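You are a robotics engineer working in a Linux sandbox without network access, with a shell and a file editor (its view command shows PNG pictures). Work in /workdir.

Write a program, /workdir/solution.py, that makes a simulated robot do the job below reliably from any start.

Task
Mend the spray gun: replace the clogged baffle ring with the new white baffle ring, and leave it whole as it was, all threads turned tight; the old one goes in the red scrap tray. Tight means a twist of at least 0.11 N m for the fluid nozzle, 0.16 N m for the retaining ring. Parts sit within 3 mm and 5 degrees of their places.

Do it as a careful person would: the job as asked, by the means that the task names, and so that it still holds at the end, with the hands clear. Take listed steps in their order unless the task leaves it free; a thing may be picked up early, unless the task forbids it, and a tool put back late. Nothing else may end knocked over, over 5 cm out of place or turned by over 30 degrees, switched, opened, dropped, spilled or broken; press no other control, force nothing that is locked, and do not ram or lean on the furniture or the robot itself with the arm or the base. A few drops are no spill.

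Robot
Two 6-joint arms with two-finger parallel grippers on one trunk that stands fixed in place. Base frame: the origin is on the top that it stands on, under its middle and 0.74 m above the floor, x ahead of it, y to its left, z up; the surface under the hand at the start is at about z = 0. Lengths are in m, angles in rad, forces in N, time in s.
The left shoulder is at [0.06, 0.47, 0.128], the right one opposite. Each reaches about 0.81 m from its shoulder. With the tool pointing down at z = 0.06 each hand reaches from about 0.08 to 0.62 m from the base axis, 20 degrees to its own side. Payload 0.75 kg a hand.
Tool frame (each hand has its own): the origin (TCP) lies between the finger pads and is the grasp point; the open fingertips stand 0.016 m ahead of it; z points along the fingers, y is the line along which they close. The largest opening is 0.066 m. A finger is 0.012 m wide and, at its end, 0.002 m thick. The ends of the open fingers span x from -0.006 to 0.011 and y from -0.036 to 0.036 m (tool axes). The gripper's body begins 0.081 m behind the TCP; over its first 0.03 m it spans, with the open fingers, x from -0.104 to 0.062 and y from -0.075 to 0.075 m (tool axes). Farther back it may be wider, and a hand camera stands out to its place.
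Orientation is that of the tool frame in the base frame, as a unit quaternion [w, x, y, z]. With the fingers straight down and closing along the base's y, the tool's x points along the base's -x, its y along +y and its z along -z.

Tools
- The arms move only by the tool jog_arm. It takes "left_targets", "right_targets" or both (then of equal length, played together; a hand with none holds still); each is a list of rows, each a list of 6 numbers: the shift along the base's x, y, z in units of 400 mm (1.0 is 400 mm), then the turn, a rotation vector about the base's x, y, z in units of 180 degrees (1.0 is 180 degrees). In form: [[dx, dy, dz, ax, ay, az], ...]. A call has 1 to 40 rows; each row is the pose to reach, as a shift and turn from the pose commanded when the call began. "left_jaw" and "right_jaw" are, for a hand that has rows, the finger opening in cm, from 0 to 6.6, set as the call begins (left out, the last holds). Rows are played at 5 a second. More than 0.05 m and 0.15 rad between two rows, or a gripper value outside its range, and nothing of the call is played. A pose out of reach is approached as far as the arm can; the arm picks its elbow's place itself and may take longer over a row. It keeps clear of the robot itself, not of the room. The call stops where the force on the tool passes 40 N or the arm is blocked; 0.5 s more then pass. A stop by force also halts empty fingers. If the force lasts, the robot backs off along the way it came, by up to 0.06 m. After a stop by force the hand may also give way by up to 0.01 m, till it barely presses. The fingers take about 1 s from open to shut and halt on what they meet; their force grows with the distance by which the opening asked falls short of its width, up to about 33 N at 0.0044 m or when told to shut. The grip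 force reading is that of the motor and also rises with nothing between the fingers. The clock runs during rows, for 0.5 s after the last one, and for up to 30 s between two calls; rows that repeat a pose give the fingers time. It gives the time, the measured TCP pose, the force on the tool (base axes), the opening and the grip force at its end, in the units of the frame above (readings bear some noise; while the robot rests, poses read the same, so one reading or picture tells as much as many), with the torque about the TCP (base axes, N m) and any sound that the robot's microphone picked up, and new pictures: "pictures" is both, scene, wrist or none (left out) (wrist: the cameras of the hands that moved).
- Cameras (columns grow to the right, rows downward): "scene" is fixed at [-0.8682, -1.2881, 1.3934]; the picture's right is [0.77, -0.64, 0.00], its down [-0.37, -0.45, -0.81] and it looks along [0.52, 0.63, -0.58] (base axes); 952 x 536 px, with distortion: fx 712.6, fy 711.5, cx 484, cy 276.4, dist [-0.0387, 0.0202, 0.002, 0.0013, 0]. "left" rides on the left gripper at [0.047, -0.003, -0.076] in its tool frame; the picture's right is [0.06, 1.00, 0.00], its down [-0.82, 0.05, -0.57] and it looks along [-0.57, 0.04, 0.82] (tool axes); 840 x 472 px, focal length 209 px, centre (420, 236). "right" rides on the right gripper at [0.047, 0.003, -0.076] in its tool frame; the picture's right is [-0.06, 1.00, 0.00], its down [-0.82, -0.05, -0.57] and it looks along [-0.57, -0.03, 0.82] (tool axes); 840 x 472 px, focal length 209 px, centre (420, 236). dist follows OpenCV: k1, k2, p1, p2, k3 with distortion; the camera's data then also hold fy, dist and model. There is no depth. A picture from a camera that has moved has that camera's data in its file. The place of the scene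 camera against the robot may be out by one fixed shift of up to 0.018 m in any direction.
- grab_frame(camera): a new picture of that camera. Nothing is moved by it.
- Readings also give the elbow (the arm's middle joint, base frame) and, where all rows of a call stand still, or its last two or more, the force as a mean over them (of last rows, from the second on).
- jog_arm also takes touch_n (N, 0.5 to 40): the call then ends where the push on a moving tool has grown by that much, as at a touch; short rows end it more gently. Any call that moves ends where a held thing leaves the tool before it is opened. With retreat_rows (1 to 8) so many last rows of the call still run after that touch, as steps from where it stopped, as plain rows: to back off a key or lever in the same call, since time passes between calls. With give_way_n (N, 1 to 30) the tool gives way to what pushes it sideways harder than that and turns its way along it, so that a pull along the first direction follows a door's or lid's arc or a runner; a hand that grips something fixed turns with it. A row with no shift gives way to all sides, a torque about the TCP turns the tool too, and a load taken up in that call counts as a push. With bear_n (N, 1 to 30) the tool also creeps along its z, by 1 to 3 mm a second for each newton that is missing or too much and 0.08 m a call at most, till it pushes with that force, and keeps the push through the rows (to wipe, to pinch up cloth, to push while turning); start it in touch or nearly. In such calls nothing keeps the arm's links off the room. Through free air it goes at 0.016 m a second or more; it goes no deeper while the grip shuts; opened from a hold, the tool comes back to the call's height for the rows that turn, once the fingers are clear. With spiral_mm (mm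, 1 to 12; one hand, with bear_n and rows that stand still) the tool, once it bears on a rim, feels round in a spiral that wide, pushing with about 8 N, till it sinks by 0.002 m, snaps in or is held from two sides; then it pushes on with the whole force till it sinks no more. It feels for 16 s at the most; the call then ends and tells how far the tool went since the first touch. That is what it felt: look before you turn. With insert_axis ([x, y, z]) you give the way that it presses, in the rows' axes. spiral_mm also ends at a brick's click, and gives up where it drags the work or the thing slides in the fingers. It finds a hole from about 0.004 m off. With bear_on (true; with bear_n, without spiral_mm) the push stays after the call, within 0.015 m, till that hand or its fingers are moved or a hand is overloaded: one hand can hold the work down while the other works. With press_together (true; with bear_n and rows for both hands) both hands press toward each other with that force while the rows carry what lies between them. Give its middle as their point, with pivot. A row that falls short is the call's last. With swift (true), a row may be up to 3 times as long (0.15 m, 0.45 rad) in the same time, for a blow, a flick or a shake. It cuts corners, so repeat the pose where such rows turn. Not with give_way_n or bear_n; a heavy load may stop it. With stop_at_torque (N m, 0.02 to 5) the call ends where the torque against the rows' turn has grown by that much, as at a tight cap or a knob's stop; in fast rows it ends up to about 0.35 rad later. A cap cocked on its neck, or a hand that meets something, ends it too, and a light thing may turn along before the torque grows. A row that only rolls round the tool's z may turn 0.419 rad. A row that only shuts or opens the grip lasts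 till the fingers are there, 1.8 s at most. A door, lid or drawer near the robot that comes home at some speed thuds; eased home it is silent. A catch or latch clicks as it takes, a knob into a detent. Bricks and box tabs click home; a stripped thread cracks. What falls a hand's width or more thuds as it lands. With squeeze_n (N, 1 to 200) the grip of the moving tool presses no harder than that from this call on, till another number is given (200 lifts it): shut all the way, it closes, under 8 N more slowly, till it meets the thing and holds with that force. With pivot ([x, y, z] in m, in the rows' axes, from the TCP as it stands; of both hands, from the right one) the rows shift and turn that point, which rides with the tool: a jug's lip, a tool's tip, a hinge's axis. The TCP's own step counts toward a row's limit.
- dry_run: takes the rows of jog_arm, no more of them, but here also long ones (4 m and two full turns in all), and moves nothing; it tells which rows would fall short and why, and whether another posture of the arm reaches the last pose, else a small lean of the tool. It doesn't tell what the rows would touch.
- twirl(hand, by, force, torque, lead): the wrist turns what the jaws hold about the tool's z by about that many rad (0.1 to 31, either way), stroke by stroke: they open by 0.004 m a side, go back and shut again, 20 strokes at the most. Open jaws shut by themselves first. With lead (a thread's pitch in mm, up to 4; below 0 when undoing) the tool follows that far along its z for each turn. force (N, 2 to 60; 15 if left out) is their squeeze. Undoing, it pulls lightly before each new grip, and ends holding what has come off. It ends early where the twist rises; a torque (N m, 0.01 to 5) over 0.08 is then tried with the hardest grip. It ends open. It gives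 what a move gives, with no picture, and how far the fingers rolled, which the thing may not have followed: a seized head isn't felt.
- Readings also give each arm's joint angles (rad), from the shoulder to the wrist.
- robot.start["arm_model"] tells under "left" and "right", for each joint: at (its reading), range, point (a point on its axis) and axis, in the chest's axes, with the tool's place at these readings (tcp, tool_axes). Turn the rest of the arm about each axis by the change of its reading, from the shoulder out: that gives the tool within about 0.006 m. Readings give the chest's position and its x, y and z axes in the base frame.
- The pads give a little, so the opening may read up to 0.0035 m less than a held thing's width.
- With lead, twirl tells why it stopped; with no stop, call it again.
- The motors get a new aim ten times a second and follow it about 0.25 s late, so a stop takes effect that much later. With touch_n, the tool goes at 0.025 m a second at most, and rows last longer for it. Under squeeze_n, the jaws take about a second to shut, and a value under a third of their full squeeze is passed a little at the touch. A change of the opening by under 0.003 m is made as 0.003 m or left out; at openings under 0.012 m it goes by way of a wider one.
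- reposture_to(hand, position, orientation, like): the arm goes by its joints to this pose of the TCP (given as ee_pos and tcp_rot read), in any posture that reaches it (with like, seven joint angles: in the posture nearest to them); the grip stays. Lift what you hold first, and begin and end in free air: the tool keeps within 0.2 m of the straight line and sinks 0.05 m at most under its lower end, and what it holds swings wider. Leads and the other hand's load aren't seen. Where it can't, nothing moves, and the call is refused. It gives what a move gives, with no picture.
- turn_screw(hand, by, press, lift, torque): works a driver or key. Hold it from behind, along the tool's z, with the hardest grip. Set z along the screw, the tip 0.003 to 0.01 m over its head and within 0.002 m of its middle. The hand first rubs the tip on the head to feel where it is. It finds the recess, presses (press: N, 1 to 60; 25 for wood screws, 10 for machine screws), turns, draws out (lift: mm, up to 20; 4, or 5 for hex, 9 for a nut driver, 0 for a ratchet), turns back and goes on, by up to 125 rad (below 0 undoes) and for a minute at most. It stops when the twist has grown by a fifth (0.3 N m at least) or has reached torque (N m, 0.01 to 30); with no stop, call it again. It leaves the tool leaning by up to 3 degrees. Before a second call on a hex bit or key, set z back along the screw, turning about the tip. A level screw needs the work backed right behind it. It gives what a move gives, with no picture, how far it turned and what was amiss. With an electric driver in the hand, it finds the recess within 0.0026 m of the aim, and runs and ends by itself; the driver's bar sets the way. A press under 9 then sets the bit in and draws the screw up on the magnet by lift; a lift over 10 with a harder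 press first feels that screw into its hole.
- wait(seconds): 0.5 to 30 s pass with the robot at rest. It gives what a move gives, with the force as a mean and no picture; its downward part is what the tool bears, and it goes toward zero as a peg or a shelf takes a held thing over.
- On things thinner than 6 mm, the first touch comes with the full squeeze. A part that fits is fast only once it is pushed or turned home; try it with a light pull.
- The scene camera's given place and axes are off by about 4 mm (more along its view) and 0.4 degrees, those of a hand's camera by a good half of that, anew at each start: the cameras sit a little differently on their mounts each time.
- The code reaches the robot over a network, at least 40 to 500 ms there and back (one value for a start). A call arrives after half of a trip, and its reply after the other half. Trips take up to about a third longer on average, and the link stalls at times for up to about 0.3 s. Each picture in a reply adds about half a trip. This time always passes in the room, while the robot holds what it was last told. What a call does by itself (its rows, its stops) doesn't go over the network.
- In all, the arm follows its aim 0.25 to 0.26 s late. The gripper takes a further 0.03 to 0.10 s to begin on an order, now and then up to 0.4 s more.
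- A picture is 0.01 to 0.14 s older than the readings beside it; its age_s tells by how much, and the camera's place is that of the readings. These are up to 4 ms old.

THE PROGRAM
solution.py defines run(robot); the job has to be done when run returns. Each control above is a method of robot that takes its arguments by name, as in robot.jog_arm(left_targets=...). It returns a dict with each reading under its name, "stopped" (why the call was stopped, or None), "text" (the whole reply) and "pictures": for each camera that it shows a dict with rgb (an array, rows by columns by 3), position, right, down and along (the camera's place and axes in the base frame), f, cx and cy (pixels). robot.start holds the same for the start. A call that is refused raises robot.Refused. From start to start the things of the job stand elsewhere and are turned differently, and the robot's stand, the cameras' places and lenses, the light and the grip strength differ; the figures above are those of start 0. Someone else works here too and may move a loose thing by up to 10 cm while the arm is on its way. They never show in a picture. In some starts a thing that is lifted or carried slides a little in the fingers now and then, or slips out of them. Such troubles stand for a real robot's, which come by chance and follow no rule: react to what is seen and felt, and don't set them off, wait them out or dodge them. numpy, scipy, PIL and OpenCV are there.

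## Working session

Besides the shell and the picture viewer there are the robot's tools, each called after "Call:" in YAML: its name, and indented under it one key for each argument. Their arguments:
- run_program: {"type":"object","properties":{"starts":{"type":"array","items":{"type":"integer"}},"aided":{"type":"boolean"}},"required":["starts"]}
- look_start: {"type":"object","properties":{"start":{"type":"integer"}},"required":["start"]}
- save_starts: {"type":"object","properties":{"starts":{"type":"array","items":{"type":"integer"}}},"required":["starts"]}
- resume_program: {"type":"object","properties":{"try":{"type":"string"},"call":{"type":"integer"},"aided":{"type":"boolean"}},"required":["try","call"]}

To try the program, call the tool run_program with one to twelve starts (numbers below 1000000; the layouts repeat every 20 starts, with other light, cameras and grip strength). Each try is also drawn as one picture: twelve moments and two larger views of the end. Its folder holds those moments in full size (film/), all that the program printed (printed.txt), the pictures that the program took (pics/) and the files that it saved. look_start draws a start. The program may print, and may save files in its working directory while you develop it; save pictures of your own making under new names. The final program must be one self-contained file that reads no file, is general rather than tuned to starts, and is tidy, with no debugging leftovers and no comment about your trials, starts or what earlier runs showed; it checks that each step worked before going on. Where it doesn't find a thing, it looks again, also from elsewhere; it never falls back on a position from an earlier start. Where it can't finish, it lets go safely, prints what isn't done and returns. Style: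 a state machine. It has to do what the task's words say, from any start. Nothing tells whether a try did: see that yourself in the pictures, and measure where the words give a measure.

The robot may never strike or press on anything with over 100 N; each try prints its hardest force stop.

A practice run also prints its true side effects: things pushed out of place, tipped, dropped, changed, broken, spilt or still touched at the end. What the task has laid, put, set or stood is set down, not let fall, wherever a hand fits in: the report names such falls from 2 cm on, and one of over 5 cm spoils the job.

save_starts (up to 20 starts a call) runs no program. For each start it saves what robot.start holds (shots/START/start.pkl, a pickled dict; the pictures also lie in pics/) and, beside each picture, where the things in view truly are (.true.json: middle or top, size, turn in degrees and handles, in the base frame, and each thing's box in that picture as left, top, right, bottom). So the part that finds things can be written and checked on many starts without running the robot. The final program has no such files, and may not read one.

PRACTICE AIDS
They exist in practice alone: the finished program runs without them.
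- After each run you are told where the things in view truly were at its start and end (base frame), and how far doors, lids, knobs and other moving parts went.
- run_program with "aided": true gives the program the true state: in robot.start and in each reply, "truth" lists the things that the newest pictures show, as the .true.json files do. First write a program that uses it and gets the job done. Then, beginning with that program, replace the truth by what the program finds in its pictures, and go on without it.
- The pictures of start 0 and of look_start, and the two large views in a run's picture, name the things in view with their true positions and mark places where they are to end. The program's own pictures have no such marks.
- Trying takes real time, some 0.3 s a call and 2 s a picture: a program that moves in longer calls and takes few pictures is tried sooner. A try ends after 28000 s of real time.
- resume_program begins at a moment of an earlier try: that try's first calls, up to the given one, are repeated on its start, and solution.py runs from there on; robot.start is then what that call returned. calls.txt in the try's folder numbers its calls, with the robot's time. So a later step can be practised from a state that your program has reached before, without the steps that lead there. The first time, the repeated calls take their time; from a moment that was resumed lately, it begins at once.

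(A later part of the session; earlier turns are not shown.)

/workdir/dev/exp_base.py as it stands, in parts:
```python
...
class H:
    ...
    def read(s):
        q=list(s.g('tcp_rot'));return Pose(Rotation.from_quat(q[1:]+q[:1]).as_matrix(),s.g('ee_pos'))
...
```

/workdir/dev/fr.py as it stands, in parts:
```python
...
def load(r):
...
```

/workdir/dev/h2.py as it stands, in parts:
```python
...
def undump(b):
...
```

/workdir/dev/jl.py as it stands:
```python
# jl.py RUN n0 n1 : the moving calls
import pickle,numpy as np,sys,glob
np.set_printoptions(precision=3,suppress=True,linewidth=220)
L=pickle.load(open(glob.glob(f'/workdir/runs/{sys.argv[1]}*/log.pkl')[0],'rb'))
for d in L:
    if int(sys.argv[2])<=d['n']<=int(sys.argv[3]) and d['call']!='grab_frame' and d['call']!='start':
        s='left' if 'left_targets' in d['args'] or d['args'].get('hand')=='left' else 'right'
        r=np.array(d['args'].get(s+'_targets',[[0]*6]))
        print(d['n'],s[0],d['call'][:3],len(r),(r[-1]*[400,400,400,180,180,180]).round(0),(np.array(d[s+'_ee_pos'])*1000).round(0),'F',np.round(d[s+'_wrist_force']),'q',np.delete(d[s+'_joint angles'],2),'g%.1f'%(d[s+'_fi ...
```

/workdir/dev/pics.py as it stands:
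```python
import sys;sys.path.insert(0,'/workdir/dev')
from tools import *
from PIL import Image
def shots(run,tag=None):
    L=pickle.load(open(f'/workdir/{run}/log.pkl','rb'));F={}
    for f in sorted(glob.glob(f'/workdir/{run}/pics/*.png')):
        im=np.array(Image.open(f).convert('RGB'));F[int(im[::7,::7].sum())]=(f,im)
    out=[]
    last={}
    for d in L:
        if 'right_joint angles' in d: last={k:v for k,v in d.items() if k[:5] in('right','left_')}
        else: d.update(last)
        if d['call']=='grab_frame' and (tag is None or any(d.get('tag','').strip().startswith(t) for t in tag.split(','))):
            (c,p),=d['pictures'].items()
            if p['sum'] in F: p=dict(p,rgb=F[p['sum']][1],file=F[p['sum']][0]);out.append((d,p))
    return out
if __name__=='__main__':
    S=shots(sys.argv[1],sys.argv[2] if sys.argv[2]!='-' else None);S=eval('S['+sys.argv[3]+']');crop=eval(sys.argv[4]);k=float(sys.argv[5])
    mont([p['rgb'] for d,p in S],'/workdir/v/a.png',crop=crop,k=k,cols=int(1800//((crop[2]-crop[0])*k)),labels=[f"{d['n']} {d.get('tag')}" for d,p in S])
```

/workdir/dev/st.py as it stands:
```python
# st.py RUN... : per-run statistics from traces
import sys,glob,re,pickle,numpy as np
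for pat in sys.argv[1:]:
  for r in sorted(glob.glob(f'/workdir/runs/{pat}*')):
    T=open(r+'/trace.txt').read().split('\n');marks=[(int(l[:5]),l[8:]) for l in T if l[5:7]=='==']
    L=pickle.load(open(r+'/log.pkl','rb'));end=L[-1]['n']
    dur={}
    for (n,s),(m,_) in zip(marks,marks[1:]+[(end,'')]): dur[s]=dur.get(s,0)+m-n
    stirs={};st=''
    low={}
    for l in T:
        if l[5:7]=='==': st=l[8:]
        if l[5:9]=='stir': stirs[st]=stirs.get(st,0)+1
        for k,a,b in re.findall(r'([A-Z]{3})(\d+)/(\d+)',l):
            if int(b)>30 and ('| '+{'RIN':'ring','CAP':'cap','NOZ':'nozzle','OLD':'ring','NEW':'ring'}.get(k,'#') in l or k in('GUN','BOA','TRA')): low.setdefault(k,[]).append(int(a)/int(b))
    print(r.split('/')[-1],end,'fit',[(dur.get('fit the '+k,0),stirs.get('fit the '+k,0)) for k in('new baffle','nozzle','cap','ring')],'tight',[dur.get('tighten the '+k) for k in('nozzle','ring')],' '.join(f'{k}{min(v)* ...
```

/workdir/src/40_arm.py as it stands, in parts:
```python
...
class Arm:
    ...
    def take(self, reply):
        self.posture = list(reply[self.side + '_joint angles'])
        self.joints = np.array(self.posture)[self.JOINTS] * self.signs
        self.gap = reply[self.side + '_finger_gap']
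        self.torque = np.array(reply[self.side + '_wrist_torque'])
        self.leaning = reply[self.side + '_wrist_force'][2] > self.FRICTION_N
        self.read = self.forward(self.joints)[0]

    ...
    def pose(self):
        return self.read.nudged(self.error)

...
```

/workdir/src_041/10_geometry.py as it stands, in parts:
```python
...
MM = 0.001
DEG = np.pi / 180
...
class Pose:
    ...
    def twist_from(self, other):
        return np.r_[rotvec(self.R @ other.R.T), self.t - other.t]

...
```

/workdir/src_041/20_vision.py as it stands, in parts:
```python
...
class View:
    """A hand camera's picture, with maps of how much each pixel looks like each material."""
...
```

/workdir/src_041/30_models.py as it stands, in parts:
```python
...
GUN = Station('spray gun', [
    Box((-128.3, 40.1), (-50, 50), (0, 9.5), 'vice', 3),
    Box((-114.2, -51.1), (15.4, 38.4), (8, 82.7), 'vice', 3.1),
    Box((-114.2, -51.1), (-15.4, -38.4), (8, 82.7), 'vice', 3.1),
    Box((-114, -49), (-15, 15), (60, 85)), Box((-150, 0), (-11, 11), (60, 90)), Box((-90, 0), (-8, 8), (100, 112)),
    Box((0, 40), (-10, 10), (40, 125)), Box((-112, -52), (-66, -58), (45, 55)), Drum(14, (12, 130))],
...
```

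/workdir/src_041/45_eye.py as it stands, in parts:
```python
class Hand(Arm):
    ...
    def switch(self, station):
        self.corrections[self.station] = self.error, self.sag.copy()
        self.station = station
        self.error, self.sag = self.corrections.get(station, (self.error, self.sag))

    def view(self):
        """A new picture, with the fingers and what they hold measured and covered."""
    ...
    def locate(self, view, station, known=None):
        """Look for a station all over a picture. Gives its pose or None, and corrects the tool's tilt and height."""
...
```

Call:
run_program:
  starts: [1003,1011,1021,1006,1015,1004,1009,1012,1013,1014]
  aided: true

```text
start 1003: the program ran to its end; ended at 1385 s after 989 calls; force stops 0; side effects: none; picture: runs/043_start1003/film.png
truly, at the start (base frame, m): spray gun vice middle [0.232, 0.079, 0.083], turned -111.0 degrees; white baffle ring middle [0.255, -0.174, 0.019], turned -81.0 degrees; brass air cap middle [0.218, 0.025, 0.173], turned -111.0 degrees; fluid nozzle middle [0.218, 0.025, 0.167], turned -111.0 degrees; retaining ring middle [0.218, 0.025, 0.149], turned -111.0 degrees; red scrap tray inside top [0.219, 0.304, 0.004], turned -120.0 degrees; spray gun leaflet middle [0.483, -0.053, 0.133], turned -82.0 degrees; red scrap tray middle [0.219, 0.304, 0.014], turned -120.0 degrees; gun parts board middle [0.247, -0.251, 0.011], turned -81.0 degrees
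truly, at the end (base frame, m): spray gun vice middle [0.231, 0.078, 0.083], turned -111.0 degrees; brass air cap middle [0.218, 0.024, 0.172], turned -112.0 degrees; retaining ring middle [0.218, 0.025, 0.149], turned 53.0 degrees; clogged baffle ring middle [0.218, 0.303, 0.009], turned 54.0 degrees; red scrap tray inside top [0.219, 0.304, 0.004], turned -120.0 degrees; red scrap tray middle [0.219, 0.304, 0.014], turned -120.0 degrees; gun parts board middle [0.247, -0.251, 0.011], turned -81.0 degrees; first print browser page middle [0.313, -0.692, 0.553], turned to -44.0 degrees (shut -55.0, open 55.0); second print browser page middle [0.296, -0.757, 0.553], turned to -36.0 degrees (shut -55.0, open 55.0)
truly, parts that move: first print browser page turns from -55 (shut) to 55 (open) degrees: -44 at the start, -44 to -44 on the way, -44 at the end; second print browser page turns from -55 (shut) to 55 (open) degrees: -36 at the start, -36 to -36 on the way, -36 at the end
 989 The spray gun is mended.
END clear the hands 989 cpu 56

start 1011: the program ran to its end; ended at 1457 s after 1025 calls; force stops 0; side effects: none; picture: runs/043_start1011/film.png
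truly, at the start (base frame, m): spray gun vice middle [0.264, 0.028, 0.083], turned -89.0 degrees; white baffle ring middle [0.315, -0.162, 0.019], turned -96.0 degrees; brass air cap middle [0.272, -0.027, 0.173], turned -89.0 degrees; fluid nozzle middle [0.272, -0.027, 0.167], turned -89.0 degrees; retaining ring middle [0.272, -0.027, 0.149], turned -89.0 degrees; red scrap tray inside top [0.303, 0.315, 0.004], turned -112.0 degrees; gun parts board middle [0.288, -0.235, 0.011], turned -96.0 degrees; spray gun leaflet middle [0.529, -0.114, 0.133], turned -103.0 degrees; red scrap tray middle [0.303, 0.315, 0.014], turned -112.0 degrees
truly, at the end (base frame, m): spray gun vice middle [0.265, 0.026, 0.083], turned -90.0 degrees; brass air cap middle [0.271, -0.029, 0.172], turned -91.0 degrees; retaining ring middle [0.271, -0.029, 0.149], turned -51.0 degrees; clogged baffle ring middle [0.303, 0.314, 0.009], turned 74.0 degrees; red scrap tray inside top [0.303, 0.315, 0.004], turned -112.0 degrees; red scrap tray middle [0.303, 0.315, 0.014], turned -112.0 degrees; gun parts board middle [0.287, -0.235, 0.011], turned -96.0 degrees; first print browser page middle [0.363, -0.692, 0.553], turned to -44.0 degrees (shut -55.0, open 55.0)
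truly, parts that move: first print browser page turns from -55 (shut) to 55 (open) degrees: -44 at the start, -44 to -44 on the way, -44 at the end
1025 The spray gun is mended.
END clear the hands 1025 cpu 51

start 1021: the program ran to its end; ended at 2231 s after 811 calls; force stops 0; side effects: none; picture: runs/043_start1021/film.png
truly, at the start (base frame, m): spray gun vice middle [0.201, 0.043, 0.083], turned -73.0 degrees; white baffle ring middle [0.169, -0.203, 0.019], turned -58.0 degrees; brass air cap middle [0.223, -0.007, 0.173], turned -73.0 degrees; fluid nozzle middle [0.223, -0.007, 0.167], turned -73.0 degrees; retaining ring middle [0.223, -0.007, 0.149], turned -73.0 degrees; red scrap tray inside top [0.134, 0.256, 0.004], turned -113.0 degrees; spray gun leaflet middle [0.419, -0.069, 0.133], turned -91.0 degrees; gun parts board middle [0.192, -0.277, 0.011], turned -58.0 degrees; red scrap tray middle [0.134, 0.256, 0.014], turned -113.0 degrees
truly, at the end (base frame, m): spray gun vice middle [0.2, 0.043, 0.083], turned -74.0 degrees; white baffle ring middle [0.169, -0.203, 0.019], turned -58.0 degrees; brass air cap middle [0.211, -0.304, 0.027], turned 18.0 degrees; fluid nozzle middle [0.231, -0.013, 0.171], turned 12.0 degrees; retaining ring middle [0.241, -0.347, 0.02], turned 176.0 degrees; clogged baffle ring middle [0.223, -0.007, 0.15], turned -74.0 degrees; red scrap tray inside top [0.134, 0.256, 0.004], turned -113.0 degrees; gun parts board middle [0.192, -0.277, 0.011], turned -58.0 degrees; red scrap tray middle [0.134, 0.256, 0.014], turned -113.0 degrees; first print browser page middle [0.216, -0.739, 0.553], turned to -45.4 degrees (shut -55.0, open 55.0); spray gun leaflet middle [0.419, -0.069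, 0.133], turned -91.0 degrees
truly, parts that move: first print browser page turns from -55 (shut) to 55 (open) degrees: -44 at the start, -45.4 to -44 on the way, -45.4 at the end
 246 TROUBLE take off the nozzle :  row 4 (right hand): the held thing left the tool; the commanded pose is no
 330 TROUBLE take off the nozzle : the fluid nozzle is nowhere to be seen
 415 TROUBLE take off the nozzle : the fluid nozzle is nowhere to be seen
 511 TROUBLE take off the nozzle : the fluid nozzle is nowhere to be seen
 612 TROUBLE take off the nozzle : the fluid nozzle is nowhere to be seen
 714 TROUBLE take off the nozzle : the fluid nozzle is nowhere to be seen
 805 TROUBLE take off the nozzle : the fluid nozzle is nowhere to be seen
 811 Not done: take off the nozzle, scrap the old baffle, fit the new baffle, align the new baffle, fit the nozzle, tighten the nozzle, fit the cap, fit the ring, align the cap, tighten the ring, chec
END take off the nozzle 811 cpu 661

start 1006: the program ran to its end; ended at 654 s after 289 calls; force stops 0; side effects: none; picture: runs/043_start1006/film.png
truly, at the start (base frame, m): spray gun vice middle [0.27, 0.071, 0.083], turned -104.0 degrees; white baffle ring middle [0.322, -0.11, 0.019], turned -104.0 degrees; brass air cap middle [0.264, 0.016, 0.173], turned -104.0 degrees; fluid nozzle middle [0.264, 0.016, 0.167], turned -104.0 degrees; retaining ring middle [0.264, 0.016, 0.149], turned -104.0 degrees; red scrap tray inside top [0.264, 0.339, 0.004], turned -72.0 degrees; spray gun leaflet middle [0.517, 0.127, 0.133], turned -81.0 degrees; gun parts board middle [0.285, -0.178, 0.011], turned -104.0 degrees; red scrap tray middle [0.264, 0.339, 0.014], turned -72.0 degrees
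truly, at the end (base frame, m): spray gun vice middle [0.269, 0.071, 0.083], turned -105.0 degrees; white baffle ring middle [0.322, -0.11, 0.019], turned -104.0 degrees; brass air cap middle [0.261, 0.016, 0.173], turned -95.0 degrees; fluid nozzle middle [0.261, 0.016, 0.167], turned -105.0 degrees; retaining ring middle [0.261, 0.016, 0.154], turned -56.0 degrees; red scrap tray inside top [0.264, 0.339, 0.004], turned -72.0 degrees; red scrap tray middle [0.264, 0.339, 0.014], turned -72.0 degrees; first print browser page middle [0.363, -0.642, 0.553], turned to -44.0 degrees (shut -55.0, open 55.0); gun parts board middle [0.285, -0.178, 0.011], turned -104.0 degrees; second print browser page middle [0.346, -0.707, 0.553], turned to -36.0 degrees (shut -55.0, open 55.0); spray gun leaflet middle [0.517, 0.127, 0.133], turned -81.0 degrees
truly, parts that move: first print browser page turns from -55 (shut) to 55 (open) degrees: -44 at the start, -44 to -44 on the way, -44 at the end; second print browser page turns from -55 (shut) to 55 (open) degrees: -36 at the start, -36 to -36 on the way, -36 at the end
  99 TROUBLE take off the ring : the right arm cannot reach [0.3 0.1 0.2]
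 129 TROUBLE take off the ring : the right arm cannot reach [0.3 0.1 0.2]
 162 TROUBLE take off the ring : the right arm cannot reach [0.3 0.1 0.2]
 190 TROUBLE take off the ring : the right arm cannot reach [0.3 0.1 0.2]
 219 TROUBLE take off the ring : the right arm cannot reach [0.3 0.1 0.2]
 251 TROUBLE take off the ring : the right arm cannot reach [0.3 0.1 0.2]
 284 TROUBLE take off the ring : the right arm cannot reach [0.3 0.1 0.2]
 289 Not done: take off the ring, take off the cap, unscrew the nozzle, take off the nozzle, scrap the old baffle, fit the new baffle, align the new baffle, fit the nozzle, tighten the nozzle, fit the
END take off the ring 289 cpu 33

start 1015: the program ran to its end; ended at 1667 s after 658 calls; force stops 0; side effects: none; picture: runs/043_start1015/film.png
truly, at the start (base frame, m): spray gun vice middle [0.265, 0.096, 0.083], turned -142.0 degrees; white baffle ring middle [0.336, -0.159, 0.019], turned -93.0 degrees; brass air cap middle [0.226, 0.057, 0.173], turned -142.0 degrees; fluid nozzle middle [0.226, 0.057, 0.167], turned -142.0 degrees; retaining ring middle [0.226, 0.057, 0.149], turned -142.0 degrees; red scrap tray inside top [0.253, 0.297, 0.004], turned -86.0 degrees; red scrap tray middle [0.253, 0.297, 0.014], turned -86.0 degrees; first print browser page middle [0.363, -0.692, 0.553], turned to -44.0 degrees (shut -55.0, open 55.0); second print browser page middle [0.346, -0.757, 0.553], turned to -36.0 degrees (shut -55.0, open 55.0); spray gun leaflet middle [0.562, 0.06, 0.133], turned -92.0 degrees; gun parts board middle [0.311, -0.232, 0.011], turned -93.0 degrees
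truly, at the end (base frame, m): spray gun vice middle [0.265, 0.096, 0.083], turned -142.0 degrees; white baffle ring middle [0.336, -0.159, 0.019], turned -93.0 degrees; brass air cap middle [0.342, -0.003, 0.015], turned 39.0 degrees; fluid nozzle middle [0.226, 0.057, 0.167], turned -142.0 degrees; retaining ring middle [0.306, -0.313, 0.02], turned -36.0 degrees; clogged baffle ring middle [0.226, 0.057, 0.15], turned -142.0 degrees; red scrap tray inside top [0.253, 0.297, 0.004], turned -86.0 degrees; red scrap tray middle [0.253, 0.297, 0.014], turned -86.0 degrees; gun parts board middle [0.311, -0.232, 0.011], turned -93.0 degrees; first print browser page middle [0.363, -0.692, 0.553], turned to -44.0 degrees (shut -55.0, open 55.0); second print browser page middle [0.346, -0.757, 0.553], turned to -36.0 degrees (shut -55.0, open 55.0)
truly, parts that move: first print browser page turns from -55 (shut) to 55 (open) degrees: -44 at the start, -44 to -44 on the way, -44 at the end; second print browser page turns from -55 (shut) to 55 (open) degrees: -36 at the start, -36 to -36 on the way, -36 at the end
 201 TROUBLE take off the cap :  row 12 (right hand): the held thing left the tool; the commanded pose is n
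 277 TROUBLE take off the cap : the air cap is nowhere to be seen
 352 TROUBLE take off the cap : the air cap is nowhere to be seen
 427 TROUBLE take off the cap : the air cap is nowhere to be seen
 502 TROUBLE take off the cap : the air cap is nowhere to be seen
 577 TROUBLE take off the cap : the air cap is nowhere to be seen
 652 TROUBLE take off the cap : the air cap is nowhere to be seen
 658 Not done: take off the cap, unscrew the nozzle, take off the nozzle, scrap the old baffle, fit the new baffle, align the new baffle, fit the nozzle, tighten the nozzle, fit the cap, fit the ring,
END take off the cap 658 cpu 581

start 1004: the program ran to its end; ended at 1568 s after 990 calls; force stops 0; side effects: none; picture: runs/043_start1004/film.png
truly, at the start (base frame, m): spray gun vice middle [0.19, 0.004, 0.083], turned -85.0 degrees; white baffle ring middle [0.267, -0.162, 0.019], turned -73.0 degrees; brass air cap middle [0.201, -0.05, 0.173], turned -85.0 degrees; fluid nozzle middle [0.201, -0.05, 0.167], turned -85.0 degrees; retaining ring middle [0.201, -0.05, 0.149], turned -85.0 degrees; red scrap tray inside top [0.229, 0.269, 0.004], turned -67.0 degrees; gun parts board middle [0.269, -0.24, 0.011], turned -73.0 degrees; spray gun leaflet middle [0.511, -0.049, 0.133], turned -84.0 degrees; red scrap tray middle [0.229, 0.269, 0.014], turned -67.0 degrees
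truly, at the end (base frame, m): spray gun vice middle [0.19, 0.004, 0.083], turned -86.0 degrees; brass air cap middle [0.201, -0.05, 0.172], turned -84.0 degrees; retaining ring middle [0.201, -0.05, 0.149], turned -52.0 degrees; clogged baffle ring middle [0.23, 0.268, 0.009], turned 137.0 degrees; red scrap tray inside top [0.229, 0.269, 0.004], turned -67.0 degrees; red scrap tray middle [0.229, 0.269, 0.014], turned -67.0 degrees; gun parts board middle [0.269, -0.239, 0.011], turned -73.0 degrees; first print browser page middle [0.313, -0.692, 0.553], turned to -44.0 degrees (shut -55.0, open 55.0); second print browser page middle [0.296, -0.757, 0.553], turned to -36.0 degrees (shut -55.0, open 55.0)
truly, parts that move: first print browser page turns from -55 (shut) to 55 (open) degrees: -44 at the start, -44 to -44 on the way, -44 at the end; second print browser page turns from -55 (shut) to 55 (open) degrees: -36 at the start, -36 to -36 on the way, -36 at the end
 608 TROUBLE fit the cap :  row 5 (right hand): the held thing left the tool; the commanded pose is no
 990 The spray gun is mended.
END clear the hands 990 cpu 59

start 1009: the program ran to its end; ended at 1522 s after 978 calls; force stops 0; side effects: none; picture: runs/043_start1009/film.png
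truly, at the start (base frame, m): spray gun vice middle [0.196, 0.033, 0.083], turned -83.0 degrees; white baffle ring middle [0.27, -0.222, 0.019], turned -99.0 degrees; brass air cap middle [0.21, -0.021, 0.173], turned -83.0 degrees; fluid nozzle middle [0.21, -0.021, 0.167], turned -83.0 degrees; retaining ring middle [0.21, -0.021, 0.149], turned -83.0 degrees; red scrap tray inside top [0.232, 0.271, 0.004], turned -106.0 degrees; spray gun leaflet middle [0.496, -0.059, 0.133], turned -96.0 degrees; red scrap tray middle [0.232, 0.271, 0.014], turned -106.0 degrees; gun parts board middle [0.239, -0.293, 0.011], turned -99.0 degrees
truly, at the end (base frame, m): spray gun vice middle [0.196, 0.032, 0.083], turned -83.0 degrees; brass air cap middle [0.21, -0.022, 0.172], turned -82.0 degrees; retaining ring middle [0.209, -0.022, 0.149], turned 145.0 degrees; clogged baffle ring middle [0.232, 0.27, 0.009], turned 82.0 degrees; red scrap tray inside top [0.232, 0.271, 0.004], turned -106.0 degrees; gun parts board middle [0.239, -0.293, 0.011], turned -99.0 degrees; red scrap tray middle [0.232, 0.271, 0.014], turned -106.0 degrees
 978 The spray gun is mended.
END clear the hands 978 cpu 51

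start 1012: the program ran to its end; ended at 1705 s after 999 calls; force stops 0; side effects: none; picture: runs/043_start1012/film.png
truly, at the start (base frame, m): spray gun vice middle [0.279, -0.021, 0.083], turned -114.0 degrees; white baffle ring middle [0.344, -0.273, 0.019], turned -125.0 degrees; brass air cap middle [0.263, -0.074, 0.173], turned -114.0 degrees; fluid nozzle middle [0.263, -0.074, 0.167], turned -114.0 degrees; retaining ring middle [0.263, -0.074, 0.149], turned -114.0 degrees; red scrap tray inside top [0.343, 0.198, 0.004], turned -85.0 degrees; gun parts board middle [0.285, -0.324, 0.011], turned -125.0 degrees; spray gun leaflet middle [0.565, -0.177, 0.133], turned -90.0 degrees; red scrap tray middle [0.343, 0.198, 0.014], turned -85.0 degrees
truly, at the end (base frame, m): spray gun vice middle [0.278, -0.022, 0.083], turned -114.0 degrees; brass air cap middle [0.263, -0.075, 0.172], turned -114.0 degrees; retaining ring middle [0.263, -0.075, 0.149], turned 96.0 degrees; clogged baffle ring middle [0.342, 0.198, 0.009], turned 97.0 degrees; red scrap tray inside top [0.343, 0.198, 0.004], turned -85.0 degrees; gun parts board middle [0.285, -0.323, 0.011], turned -125.0 degrees; red scrap tray middle [0.343, 0.198, 0.014], turned -85.0 degrees; spray gun leaflet middle [0.565, -0.177, 0.133], turned -90.0 degrees
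 999 The spray gun is mended.
END clear the hands 999 cpu 52

start 1013: the program ran to its end; ended at 1502 s after 1089 calls; force stops 0; side effects: none; picture: runs/043_start1013/film.png
truly, at the start (base frame, m): spray gun vice middle [0.205, -0.025, 0.083], turned -102.0 degrees; white baffle ring middle [0.32, -0.22, 0.019], turned -90.0 degrees; brass air cap middle [0.2, -0.08, 0.173], turned -102.0 degrees; fluid nozzle middle [0.2, -0.08, 0.167], turned -102.0 degrees; retaining ring middle [0.2, -0.08, 0.149], turned -102.0 degrees; red scrap tray inside top [0.258, 0.225, 0.004], turned -113.0 degrees; gun parts board middle [0.3, -0.295, 0.011], turned -90.0 degrees; spray gun leaflet middle [0.524, -0.022, 0.133], turned -76.0 degrees; red scrap tray middle [0.258, 0.225, 0.014], turned -113.0 degrees
truly, at the end (base frame, m): spray gun vice middle [0.206, -0.026, 0.083], turned -103.0 degrees; brass air cap middle [0.2, -0.081, 0.172], turned -104.0 degrees; retaining ring middle [0.2, -0.082, 0.149], turned -67.0 degrees; clogged baffle ring middle [0.259, 0.224, 0.009], turned -88.0 degrees; red scrap tray inside top [0.258, 0.225, 0.004], turned -113.0 degrees; gun parts board middle [0.3, -0.295, 0.011], turned -90.0 degrees; red scrap tray middle [0.258, 0.225, 0.014], turned -113.0 degrees; first print browser page middle [0.362, -0.742, 0.553], turned to -44.0 degrees (shut -55.0, open 55.0)
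truly, parts that move: first print browser page turns from -55 (shut) to 55 (open) degrees: -44 at the start, -44 to -44 on the way, -44 at the end
 142 TROUBLE take off the cap :  row 6 (right hand): the held thing left the tool; the commanded pose is no
1089 The spray gun is mended.
END clear the hands 1089 cpu 56

start 1014: the program ran to its end; ended at 1862 s after 1010 calls; force stops 0; side effects: none; picture: runs/043_start1014/film.png
truly, at the start (base frame, m): spray gun vice middle [0.229, -0.06, 0.083], turned -53.0 degrees; white baffle ring middle [0.32, -0.22, 0.019], turned -90.0 degrees; brass air cap middle [0.267, -0.1, 0.173], turned -53.0 degrees; fluid nozzle middle [0.267, -0.1, 0.167], turned -53.0 degrees; retaining ring middle [0.267, -0.1, 0.149], turned -53.0 degrees; red scrap tray inside top [0.279, 0.224, 0.004], turned -83.0 degrees; gun parts board middle [0.3, -0.295, 0.011], turned -90.0 degrees; red scrap tray middle [0.279, 0.224, 0.014], turned -83.0 degrees; spray gun leaflet middle [0.517, -0.115, 0.133], turned -79.0 degrees
truly, at the end (base frame, m): spray gun vice middle [0.228, -0.061, 0.083], turned -54.0 degrees; brass air cap middle [0.267, -0.101, 0.172], turned -55.0 degrees; fluid nozzle middle [0.267, -0.102, 0.167], turned -11.0 degrees; retaining ring middle [0.267, -0.102, 0.149], turned 9.0 degrees; clogged baffle ring middle [0.279, 0.223, 0.009], turned -113.0 degrees; red scrap tray inside top [0.279, 0.224, 0.004], turned -83.0 degrees; gun parts board middle [0.3, -0.295, 0.011], turned -90.0 degrees; red scrap tray middle [0.279, 0.224, 0.014], turned -83.0 degrees; first print browser page middle [0.362, -0.742, 0.553], turned to -44.0 degrees (shut -55.0, open 55.0)
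truly, parts that move: first print browser page turns from -55 (shut) to 55 (open) degrees: -44 at the start, -44 to -44 on the way, -44 at the end
1010 The spray gun is mended.
END clear the hands 1010 cpu 52
```

```bash
cd /workdir; python3 dev/st.py 043 | cut -c1-150; awk '$1>=84 && $1<=131' runs/043_start1006/trace.txt | sed 's/ \+/ /g' | cut -c1-210; python3 dev/jl.py 043_start1006 90 100 | cut -c1-200
```

```text
043_start1003 989 fit [(59, 3), (47, 0), (57, 1), (66, 1)] tight [208, 215] BOA96 CAP77 GUN54 NEW99 NOZ52 OLD78 RIN49 TRA90
043_start1004 990 fit [(50, 1), (50, 0), (107, 0), (88, 0)] tight [189, 195] BOA76 CAP77 GUN60 NEW95 NOZ45 OLD93 RIN49 TRA90
043_start1006 289 fit [(0, 0), (0, 0), (0, 0), (0, 0)] tight [None, None] BOA93 GUN58 RIN54
043_start1009 978 fit [(54, 1), (47, 1), (57, 2), (67, 2)] tight [209, 215] BOA84 CAP74 GUN48 NEW74 NOZ49 OLD83 RIN44 TRA86
043_start1011 1025 fit [(60, 1), (60, 1), (65, 2), (66, 2)] tight [244, 220] BOA91 CAP78 GUN58 NEW98 NOZ51 OLD93 RIN53 TRA90
043_start1012 999 fit [(57, 2), (62, 0), (65, 1), (82, 2)] tight [200, 198] BOA84 CAP80 GUN55 NEW97 NOZ48 OLD93 RIN53 TRA88
043_start1013 1089 fit [(49, 1), (53, 0), (58, 0), (133, 4)] tight [246, 218] BOA92 CAP81 GUN57 NEW98 NOZ54 OLD94 RIN52 TRA89
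043_start1014 1010 fit [(58, 1), (55, 1), (54, 0), (71, 2)] tight [196, 224] BOA93 CAP82 GUN48 NEW99 NOZ56 OLD90 RIN57 TRA88
043_start1015 658 fit [(0, 0), (0, 0), (0, 0), (0, 0)] tight [None, None] BOA96 CAP69 GUN38 NEW100 RIN63
043_start1021 811 fit [(0, 0), (0, 0), (0, 0), (0, 0)] tight [None, None] BOA92 CAP91 GUN63 NEW100 NOZ38 RIN66
 85 l look8 True rel[ 0.5 0.1 162.1] h85 GUN38/50 NOZ11/11 CAP69/87 RIN42/55 | ring[ 0.1 0.1 140.9] true [262. 16.] z142 y2 t0
 87 l look8 True rel[ 0.2 0.8 162.3] h147 GUN59/82 NOZ9/16 CAP71/94 RIN31/53 | ring[ 0.2 -0. 141. ] true [262. 16.] z142 y2 t0
 89 l look3 True rel[ 0.5 0.2 162.2] h147 GUN58/82 NOZ10/16 CAP70/94 RIN31/53 | ring[ 0.1 -0.1 141. ] true [262. 16.] z142 y2 t0
 90 l look3 True rel[ 0.5 0.3 162.3] h147 GUN59/82 NOZ9/16 CAP68/94 RIN31/53 | ring[ 0.1 -0. 141. ] true [262. 16.] z142 y2 t0
 91 l look3 True rel[ 0.5 0.3 162.3] h147 GUN57/82 NOZ8/16 CAP69/94 RIN31/53 | ring[ 0.1 -0. 141. ] true [262. 16.] z142 y2 t0
 92 grip retaining ring 44.9
 95 l look8 True rel[ 0.4 0.1 162.4] h84 GUN38/50 NOZ11/11 CAP73/87 RIN41/54 | ring[ 0.1 0.1 141. ] true [262. 16.] z142 y-59 t0
 95 == take off the ring
 99 r sight spray gun True [300.8 101.9] 75 err[ 1.1 -3.3 0. 0. 0. -15.7] rel[-84.1 14.1 214.9] h-150 
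 99 TROUBLE take off the ring : the right arm cannot reach [0.3 0.1 0.2]
 99 Setback: the right arm cannot reach [0.3 0.1 0.2]
 104 == unscrew the ring
 108 l sight spray gun True [266. 15.5] -101 err[-1.7 -1.2 0. 0. 0. -0.4] rel[-91.1 16.9 232.7] h165 
 110 l sight spray gun True [263.8 20.6] -101 err[-2.1 -1.6 -0. 0. 0. 2.5] rel[ 5.6 3.9 235.2] h165 
 112 l look16 True rel[ 6.3 4.5 234.6] h165 GUN68/97 NOZ16/16 CAP65/86 RIN41/67 | ring[ 0.1 0.1 140.9] true [262. 16.] z142 y-59 t0
 114 l look8 True rel[ 1. -0.1 170.6] h165 GUN58/87 NOZ16/16 CAP67/84 RIN31/53 | ring[ 0. -0. 140.8] true [262. 16.] z142 y-59 t0
 116 l look8 True rel[ 1.1 -0. 170.8] h146 GUN59/82 NOZ15/16 CAP74/94 RIN32/53 | ring[ 0.1 -0.1 140.9] true [262. 16.] z142 y-59 t0
 121 l look3 True rel[ 0. -0. 160.7] h146 GUN60/82 NOZ13/16 CAP69/94 RIN28/52 | ring[ 0.1 -0.1 141. ] true [262. 16.] z142 y-59 t0
 122 grip retaining ring 45.1
 125 l look8 True rel[ -0. -0.7 162.5] h82 GUN35/48 NOZ9/11 CAP75/88 RIN42/55 | ring[ 0.1 0. 141. ] true [262. 17.] z142 y-118 t0
 125 == take off the ring
 129 r sight spray gun True [302.7 98.6] 75 err[ 0.7 -3.5 0. 0. 0. -17.3] rel[-85.3 19.5 233.6] h-150 
 129 TROUBLE take off the ring : the right arm cannot reach [0.3 0.1 0.2]
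 129 Setback: the right arm cannot reach [0.3 0.1 0.2]
92 l jog 6 [0. 0. 0. 0. 0. 0.] [264.  23. 162.] F [-0.  2. -0.] q [ 1.133  0.522  1.037  0.026  1.632 -2.599] g44.9 
93 l jog 38 [  0.   0.  -0.  -2.   1. -62.] [265.  23. 162.] F [ 2. -4.  4.] q [1.133 0.522 1.037 0.024 1.63  2.601] g44.9 
94 l jog 6 [0. 0. 0. 0. 0. 0.] [264.  23. 163.] F [-6. 10. -6.] q [1.133 0.522 1.037 0.024 1.63  2.602] g58.7 
96 l jog 8 [-0.  2. 78. -0. -0.  0.] [265.  21. 240.] F [  5. -11.   6.] q [1.133 0.597 0.646 0.026 1.943 2.613] g58.7 
97 l jog 30 [-14. 400.  41.  -5.   1. -84.] [250. 421. 289.] F [ 2. -0.  2.] q [ 0.225 -0.475  1.822  0.026  1.859  0.227] g58.7 
98 r jog 39 [  17.  446.  -54.   20.    3. -149.] [265.  24. 231.] F [-3. -9. -7.] q [ 1.241  0.562  0.759 -0.175  1.649 -2.457] g66.0 
100 r jog 1 [0. 0. 0. 0. 0. 0.] [265.  24. 231.] F [-3. -9. -6.] q [ 1.241  0.562  0.757 -0.175  1.649 -2.457] g66.0 
```

```bash
cd /workdir; cat dev/ov2.py; python3 dev/ov2.py 043_start1006 '[99,129]' '(0,0,840,472)' 1; sed -n 1,40p dev/t9.py
```

```text
import sys;sys.path.insert(0,'/workdir/dev')
from pics import *
load('10','20','30')
# ov2.py RUN n0 n1 [crop] [k]
run=glob.glob(f'/workdir/runs/{sys.argv[1]}*')[0][9:];ns=eval(sys.argv[2])
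crop=eval(sys.argv[3]) if len(sys.argv)>3 else (200,0,640,280);k=int(sys.argv[4]) if len(sys.argv)>4 else 2
ims=[];lab=[]
for d,p in shots(run):
    if d['n'] not in ns: continue
    v=View(p)
    if 'fit' in d and len(sys.argv)<6:
        W=Pose(*d['fit'][:2]);M=Pose(*d['fit'][2:]);v.cover_fingers(M,d['gap'])
        B=[eval(n).body(Pose(R,t)) if isinstance(eval(n),Part) else Body(eval(n).solids,Pose(R,t)) for n,R,t in d['bodies']]
        B+=[Body(NECK if len(d['bodies'])==1 else POST,Pose(R,t)) for n,R,t in d['bodies'] if n=='GUN']
        if d['held']: B.append(Body(eval(d["held"][0]).shape if d.get('shape') else eval(d['held'][0]).solids,W@Pose(*d['held'][1:])))
        ims.append(draw(v,W@M,B,crop=crop,k=k))
    else: ims.append(draw(v,Pose(),[],crop=crop,k=k))
    lab.append(f"{d['n']} {d.get('tag')}")
mont(ims,'/workdir/v/a.png',cols=max(1,1800//((crop[2]-crop[0])*k)),labels=lab)
# t9.py RUN mark 'PART,PART' n... : offline spot test
import sys;sys.path.insert(0,'/workdir/dev')
from pics import *
import time
G=globals()
for f in sorted(glob.glob('/workdir/src/[1-6]*'))+['/workdir/dev/h2.py']: exec(open(f).read(),G)
run_=glob.glob(f'/workdir/runs/{sys.argv[1]}*')[0][9:]
S=[(d,p) for d,p in shots(run_) if 'fit' in d]
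class Fake:
    n=0;truth={};pic={}
    def grab_frame(s,camera): return {'pictures':{camera:s.p}}
REC=Fake()
marks=pickle.load(open(f'/workdir/{run_}/marks.pkl','rb'))
job,_=undump(marks[max(k for k in marks if k<=int(sys.argv[2]))])
job.bodies[BENCH]=Body([],Pose())
def restore(d):
    side=list(d['pictures'])[0];h=getattr(job,side);h.robot=REC;h.take(d)
    h.error=h.bearing=Pose(*d['fit'][:2]).twist_from(h.read);h.mount=Pose(*d['fit'][2:]);h.held=None;h.station=BENCH
    if 0: pass
    return h
_f=View.fit;FITS=[]
def f2(self,*x,**k):
    r=_f(self,*x,**k);b=x[3][0];FITS.append(b);return r
View.fit=f2
ims=[];lab=[];T={}
for d,p in S:
    T.update({t['name']:dict(t,n=d['n']) for t in d.get('truth') or [] if 'centre' in t})
    if d['n'] in map(int,sys.argv[4:]):
        REC.n=d['n'];REC.p=p;REC.pic={};REC.truth=T
        h=restore(d);e=h.error.copy();job.sight(h,BENCH)
        for name in sys.argv[3].split(','):
            part=eval(name)
            for q in (CAP,NOZZLE,NEW_BAFFLE,RING):
                t=T.get(_TN.get(q.name,q.name));c=np.array(t['centre']);job.note(q,BENCH if q is not part else None,q.resting(rot(UP*(t['yaw']+90)*DEG)@rot([0,t['tilt']*DEG,0]),np.r_[c[:2],job.support(c)[1]]))
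            FITS.clear();t0=time.process_time();ok=job.spot(h,part);t=T[_TN.get(part.name,part.name)];c=np.array(t['centre'])
            def show(b): return f'{np.linalg.norm((b.pose(part.middle)-c)[:2])/MM:.0f}mm t{b.pose.tilt/DEG:.0f} {b.support:.0f}/{b.edges:.0f}'
            F=sorted(FITS,key=lambda b:0.4*b.edges-b.support);near=[b for b in F if np.linalg.norm((b.pose(part.middle)-c)[:2])<.015];far=[b for b in F if b not in near]
            off=np.linalg.norm((c-(h.camera.t+h.pose.t)/2)[:2])
            P=job.bodies[part].pose
            print(d['n'],f'z{h.pose.t[2]/MM:.0f} off{off/MM:.0f}',name,ok,f'{np.linalg.norm((job.middle(part)-c)[:2])/MM:.0f} a{np.arctan2(P.R[1,2],P.R[0,2])/DEG:.0f}' if ok else '','| near',[show(b) for b in near[:2]],'far',[show(b) for b in far[:1]],'%.0fs'%(time.process_time()-t0))
```

View /workdir/v/a.png

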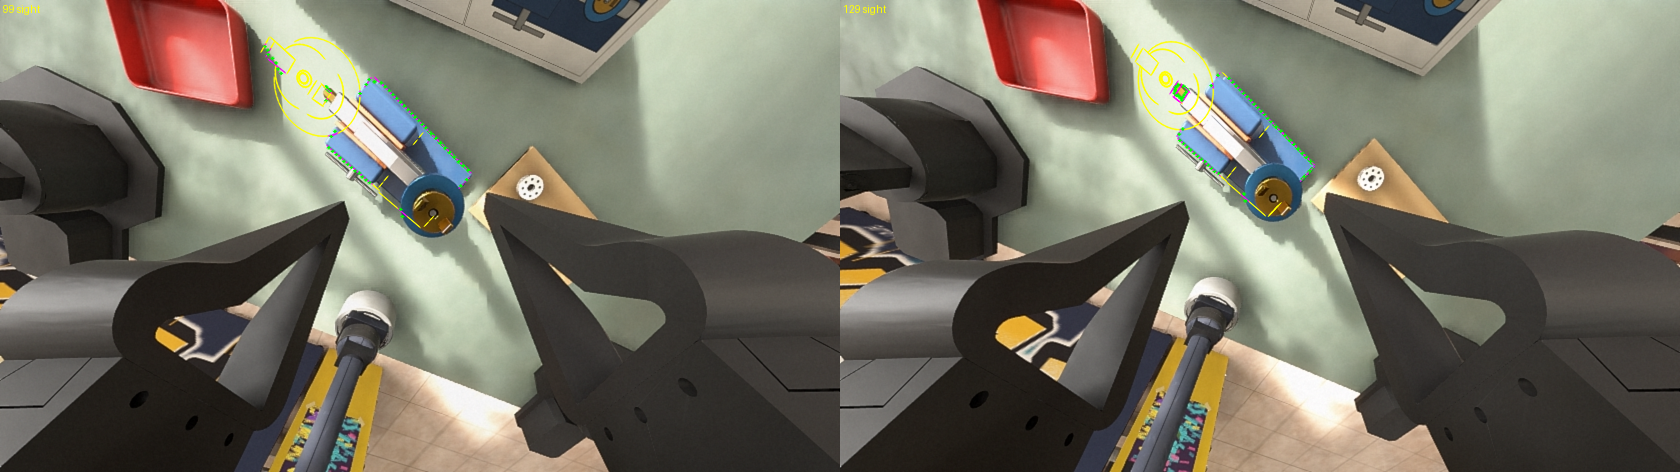

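```bash
cd /workdir; cat dev/pics.py | head -30; cat > dev/loc.py <<'EOF'
# loc.py RUN n... : candidates of locate
import sys;sys.path.insert(0,'/workdir/dev')
from pics import *
G=globals()
for f in sorted(glob.glob('/workdir/src/[1-6]*'))+['/workdir/dev/h2.py']: exec(open(f).read(),G)
run_=glob.glob(f'/workdir/runs/{sys.argv[1]}*')[0][9:]
class Fake:
    n=0;truth={};pic={}
    def grab_frame(s,camera): return {'pictures':{camera:s.p}}
REC=Fake()
marks=pickle.load(open(f'/workdir/{run_}/marks.pkl','rb'))
_f=View.fit;FITS=[]
def f2(self,*x,**k):
    p0=x[3][0].pose;r=_f(self,*x,**k);FITS.append((p0,x[3][0],r.twist_from(x[0])));return r
View.fit=f2
for d,p in shots(run_):
    if d['n'] in map(int,sys.argv[2:]):
        job,_=undump(marks[max(k for k in marks if k<=d['n'])]);REC.p=p
        h=getattr(job,list(d['pictures'])[0]);h.robot=REC;h.take(d);h.held=None;h.switch(GUN);k=job.bodies[GUN].pose;FITS.clear()
        print('known',k.t/MM,k.yaw/DEG,'err',h.error/U);h.locate(h.view(),GUN,k)
        for p0,b,t in FITS: print(p0.t[:2]/MM,round(p0.yaw/DEG),'->',b.pose.t[:2]/MM,round(b.pose.yaw/DEG),'%.0f/%.0f'%(b.support,b.edges),t/U)
EOF
python3 dev/loc.py 043_start1006 99 129; grep 'r sight spray' runs/043_start1006/trace.txt | head -4 | cut -c1-150
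```

```text
import sys;sys.path.insert(0,'/workdir/dev')
from tools import *
from PIL import Image
def shots(run,tag=None):
    L=pickle.load(open(f'/workdir/{run}/log.pkl','rb'));F={}
    for f in sorted(glob.glob(f'/workdir/{run}/pics/*.png')):
        im=np.array(Image.open(f).convert('RGB'));F[int(im[::7,::7].sum())]=(f,im)
    out=[]
    last={}
    for d in L:
        if 'right_joint angles' in d: last={k:v for k,v in d.items() if k[:5] in('right','left_')}
        else: d.update(last)
        if d['call']=='grab_frame' and (tag is None or any(d.get('tag','').strip().startswith(t) for t in tag.split(','))):
            (c,p),=d['pictures'].items()
            if p['sum'] in F: p=dict(p,rgb=F[p['sum']][1],file=F[p['sum']][0]);out.append((d,p))
    return out
if __name__=='__main__':
    S=shots(sys.argv[1],sys.argv[2] if sys.argv[2]!='-' else None);S=eval('S['+sys.argv[3]+']');crop=eval(sys.argv[4]);k=float(sys.argv[5])
    mont([p['rgb'] for d,p in S],'/workdir/v/a.png',crop=crop,k=k,cols=int(1800//((crop[2]-crop[0])*k)),labels=[f"{d['n']} {d.get('tag')}" for d,p in S])
known [266.2  22.3   0. ] -100.16515269715195 err [ 1.7 -1.  -0.   0.   0.  -1.4]
[269.1  12.9] -106 -> [272.5 -10.5] -105 55/74 [-6.4 -0.6  0.   0.   0.  -3.3]
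[272.4  11.4] -104 -> [272.5 -10.6] -105 55/74 [-6.4 -0.6  0.   0.   0.  -3.4]
[301.5 137.7] 78 -> [305.9 113.9] 75 31/68 [-5.5 -1.4  0.   0.   0.  -9.9]
[272.4  10.4] -104 -> [272.6 -10.7] -105 55/74 [-6.5 -0.6  0.   0.   0.  -3.5]
[269.1  11.9] -106 -> [272.5 -10.6] -105 55/74 [-6.5 -0.6  0.   0.   0.  -3.4]
[297.5 108.7] 76 -> [300.8 101.9] 75 57/74 [ -0.5  -2.2  -0.    0.    0.  -14.2]
[270.2  12.3] -106 -> [272.7 -10.7] -105 54/74 [-6.5 -0.7  0.   0.   0.  -3.5]
known [263.8  20.6   0. ] -101.06935269541398 err [  1.1  -3.3   0.    0.    0.  -15.7]
[276.2   4.3] -106 -> [279.7   2.4] -105 36/68 [-0.3 -1.  -0.   0.   0.  -2. ]
[275.5   4.4] -106 -> [279.7   2.6] -105 37/68 [-0.2 -1.  -0.   0.   0.  -2.2]
[280.8  13.9] -104 -> [282.   14.2] -105 37/68 [-0.5 -0.7 -0.   0.   0.  -1.3]
[312.6 140.2] 76 -> [314.6 136.8] 75 31/72 [-0.9 -0.4  0.   0.   0.  -0.4]
[313.9 140.2] 76 -> [314.6 136.9] 75 31/72 [-0.9 -0.4  0.   0.   0.  -0.4]
[303.8  99.7] 74 -> [302.7  98.6] 75 44/62 [-0.5 -0.2  0.   0.   0.  -1.6]
[279.8  12.6] -105 -> [282.   14.2] -105 37/68 [-0.5 -0.7 -0.   0.   0.  -1.3]
  19 r sight spray gun True [276.5  23.9] -104 err[ 1.9 -1.8  0.   0.   0.  -3.4]
  99 r sight spray gun True [300.8 101.9] 75 err[  1.1  -3.3   0.    0.    0.  -15.7] rel[-84.1  14.1 214.9] h-150 
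 129 r sight spray gun True [302.7  98.6] 75 err[  0.7  -3.5   0.    0.    0.  -17.3] rel[-85.3  19.5 233.6] h-150 
 162 r sight spray gun True [304.4  99.5] 75 err[  0.8  -3.9  -0.    0.    0.  -20.2] rel[-86.2  17.6 228.3] h-150 
```

```bash
cd /workdir; awk '$1>=186 && $1<=280' runs/043_start1015/trace.txt | sed 's/ \+/ /g' | cut -c1-150 | head -40; python3 dev/jl.py 043_start1015 198 230 | cut -c1-170
```

```text
 192 r look8 True rel[ 2.7 7.1 181. ] h-75 GUN43/58 NOZ16/16 CAP90/92 | cap[ 0.1 0.2 153.6] y2.7 true [226. 56.] z154 y-139 t0
 193 grip air cap 27.2
 201 TROUBLE take off the cap : row 12 (right hand): the held thing left the tool; the commanded pose is n
 201 Setback: the right arm was stopped: stopped in row 12 (right hand): the held thing left the tool; the commanded pose is now the measured one
 207 == take off the cap
 212 r spot air cap True [352.6 2.8 14.7] t96 a132 true [342. -3.] z-7 y39 t97 rel[258.4 -58.4 92.7] h-0 CAP19/38
 217 r spot air cap False [252.5 -58.3 219.9] t20 a-164 true [342. -3.] z-7 y39 t97 rel[158.4 -59.9 97.9] h-0 CAP6/28
 222 r spot air cap False [252.5 -58.3 219.9] t20 a-164 true [342. -3.] z-7 y39 t97 rel[ 258.4 -155.9 102.3] h-0 CAP5/36
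 227 r spot air cap True [343. -6.3 14.7] t96 a132 true [342. -3.] z-7 y39 t97 rel[ 359.6 -158.3 99.2] h0 CAP13/61
 232 r spot air cap False [252.5 -58.3 219.9] t20 a-164 true [342. -3.] z-7 y39 t97 rel[ 156.8 -158.5 99.2] h0 CAP4/28
 237 r spot air cap False [252.5 -58.3 219.9] t20 a-164 true [342. -3.] z-7 y39 t97 rel[ 256.2 -258.2 100.3] h-0 CAP2/38
 242 r spot air cap False [252.5 -58.3 219.9] t20 a-164 true [342. -3.] z-7 y39 t97 rel[ 358.5 -257.6 100.9] h0 CAP0/34
 247 r spot air cap False [252.5 -58.3 219.9] t20 a-164 true [342. -3.] z-7 y39 t97 rel[ 160.9 -256.4 97.4] h-0 CAP15/66
 252 r spot air cap False [252.5 -58.3 219.9] t20 a-164 true [342. -3.] z-7 y39 t97 rel[ 255.4 -357.1 103.2] h-0 CAP0/36
 257 r spot air cap False [252.5 -58.3 219.9] t20 a-164 true [342. -3.] z-7 y39 t97 rel[ 359.2 -358.7 100.7] h0 CAP0/10
 262 r spot air cap False [252.5 -58.3 219.9] t20 a-164 true [342. -3.] z-7 y39 t97 rel[ 158.1 -355.8 96. ] h0 CAP4/31
 267 r spot air cap False [252.5 -58.3 219.9] t20 a-164 true [342. -3.] z-7 y39 t97 rel[ 258.4 -457.8 99.3] h-0 CAP2/32
 272 r spot air cap False [252.5 -58.3 219.9] t20 a-164 true [342. -3.] z-7 y39 t97 rel[ 156.8 -456.4 109.2] h45 CAP1/61
 277 r spot air cap False [252.5 -58.3 219.9] t20 a-164 true [342. -3.] z-7 y39 t97 rel[ 353.9 -457.5 100.5] h0 CAP3/59
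 277 TROUBLE take off the cap : the air cap is nowhere to be seen
 277 Setback: the air cap is nowhere to be seen
198 r jog 7 [ 0. -0.  7. -0. -0. -0.] [230.  51. 205.] F [ 4. 10.  4.] q [1.192 0.443 1.07  0.182 1.299 2.461] g27.2 
199 r jog 6 [-0. -0.  6.  0. -0.  0.] [230.  51. 211.] F [ 4. 10.  4.] q [1.192 0.443 1.049 0.183 1.318 2.459] g27.2 
200 r jog 5 [-0. -0. 25.  0. -0.  0.] [229.  49. 235.] F [ 0.  1. -1.] q [1.192 0.449 0.958 0.176 1.403 2.478] g27.2 
201 r jog 37 [  74. -311.   -7.  -11.  -28.  149.] [256. -61. 234.] F [ 1. -0. -2.] q [1.087 0.209 1.292 0.084 1.475 1.421] g0.0 stopped in row 1
202 r jog 1 [0. 0. 0. 0. 0. 0.] [256. -61. 234.] F [-0. -1. -0.] q [1.087 0.209 1.292 0.084 1.475 1.421] g0.0 
203 r jog 6 [0. 0. 0. 0. 0. 0.] [256. -62. 234.] F [-0. -3. -1.] q [1.087 0.209 1.292 0.084 1.475 1.421] g14.1 
204 r jog 4 [ 0. -1. 17.  1. -0.  0.] [256. -61. 245.] F [-1. -0. -4.] q [1.087 0.209 1.257 0.084 1.504 1.421] g14.1 
205 r rep 1 [0 0 0 0 0 0] [256. -61. 242.] F [0. 1. 4.] q [1.087 0.213 1.257 0.084 1.506 1.421] g14.1 
206 l jog 1 [0. 0. 0. 0. 0. 0.] [250. 424. 296.] F [ 0.  1. -0.] q [ 0.161 -0.52   1.833  0.079  1.815  0.183] g59.3 
207 l jog 6 [0. 0. 0. 0. 0. 0.] [250. 424. 296.] F [-0. -0. -2.] q [ 0.161 -0.52   1.833  0.079  1.815  0.183] g65.9 
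208 r jog 6 [-0. -0.  0.  0.  0.  0.] [256. -62. 240.] F [-0.  1.  4.] q [1.087 0.215 1.262 0.084 1.506 1.421] g65.9 
209 r jog 7 [  3.   4.  -1. -15.  -2.  19.] [260. -56. 235.] F [3. 7. 4.] q [ 1.14   0.433  0.942 -0.045  1.84   1.131] g65.9 
210 r jog 9 [   1.    2. -139.    0.   -0.   -0.] [258. -59.  94.] F [1. 3. 0.] q [ 1.141  0.443  1.396 -0.045  1.377  1.152] g65.9 
213 r jog 9 [ -1.  -4. 146.  -0.   0.  -0.] [260. -60. 241.] F [-0. -3. -2.] q [ 1.136  0.431  0.925 -0.047  1.868  1.126] g65.9 
214 r jog 8 [-101.    2.    0.    1.   -1.    0.] [158. -55. 239.] F [2. 9. 1.] q [ 1.36   0.295  1.14  -0.049  1.78   1.346] g65.9 
215 r jog 9 [   0.    2. -139.    0.    0.   -0.] [159. -60.  99.] F [-0. -5. -3.] q [ 1.356  0.326  1.567 -0.045  1.326  1.374] g65.9 
218 r jog 9 [ -0.  -6. 140.  -0.   0.  -0.] [157. -60. 239.] F [-2. -8. -6.] q [ 1.358  0.276  1.169 -0.042  1.777  1.353] g65.9 
219 r jog 9 [100. -96.   0.   2.  -2.   0.] [ 261. -158.  242.] F [ 0.  0. -2.] q [ 1.038  0.051  1.464 -0.073  1.642  1.033] g65.9 
220 r jog 9 [   1.    3. -140.   -0.    0.    0.] [ 258. -156.  102.] F [-2. -3. -3.] q [ 1.045  0.133  1.836 -0.075  1.194  1.073] g65.9 
223 r jog 9 [ -1.  -2. 138.   0.   0.  -0.] [ 258. -155.  243.] F [4. 8. 4.] q [ 1.047  0.056  1.454 -0.072  1.651  1.04 ] g65.9 
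224 r jog 7 [99. -1. -0. -0. -1.  0.] [ 356. -157.  239.] F [-2. -2. -2.] q [ 0.848  0.255  1.201 -0.075  1.689  0.84 ] g65.9 
225 r jog 9 [   3.    2. -140.    0.   -0.    0.] [ 359. -158.   99.] F [-3. -4. -2.] q [ 0.841  0.309  1.59  -0.082  1.243  0.864] g65.9 
228 r jog 9 [ -1.  -4. 141.  -0.  -0.   0.] [ 359. -157.  239.] F [ 1.  0. -2.] q [ 0.843  0.264  1.189 -0.075  1.693  0.829] g65.9 
229 r jog 12 [-202.    1.   -1.   -0.    1.   -0.] [ 157. -158.  243.] F [0. 1. 1.] q [ 1.309 -0.087  1.627 -0.066  1.635  1.304] g65.9 
230 r jog 9 [   1.    4. -141.   -0.    0.    0.] [ 157. -158.  101.] F [ 0. -4. -3.] q [ 1.312  0.014  1.997 -0.075  1.178  1.339] g65.9 
```

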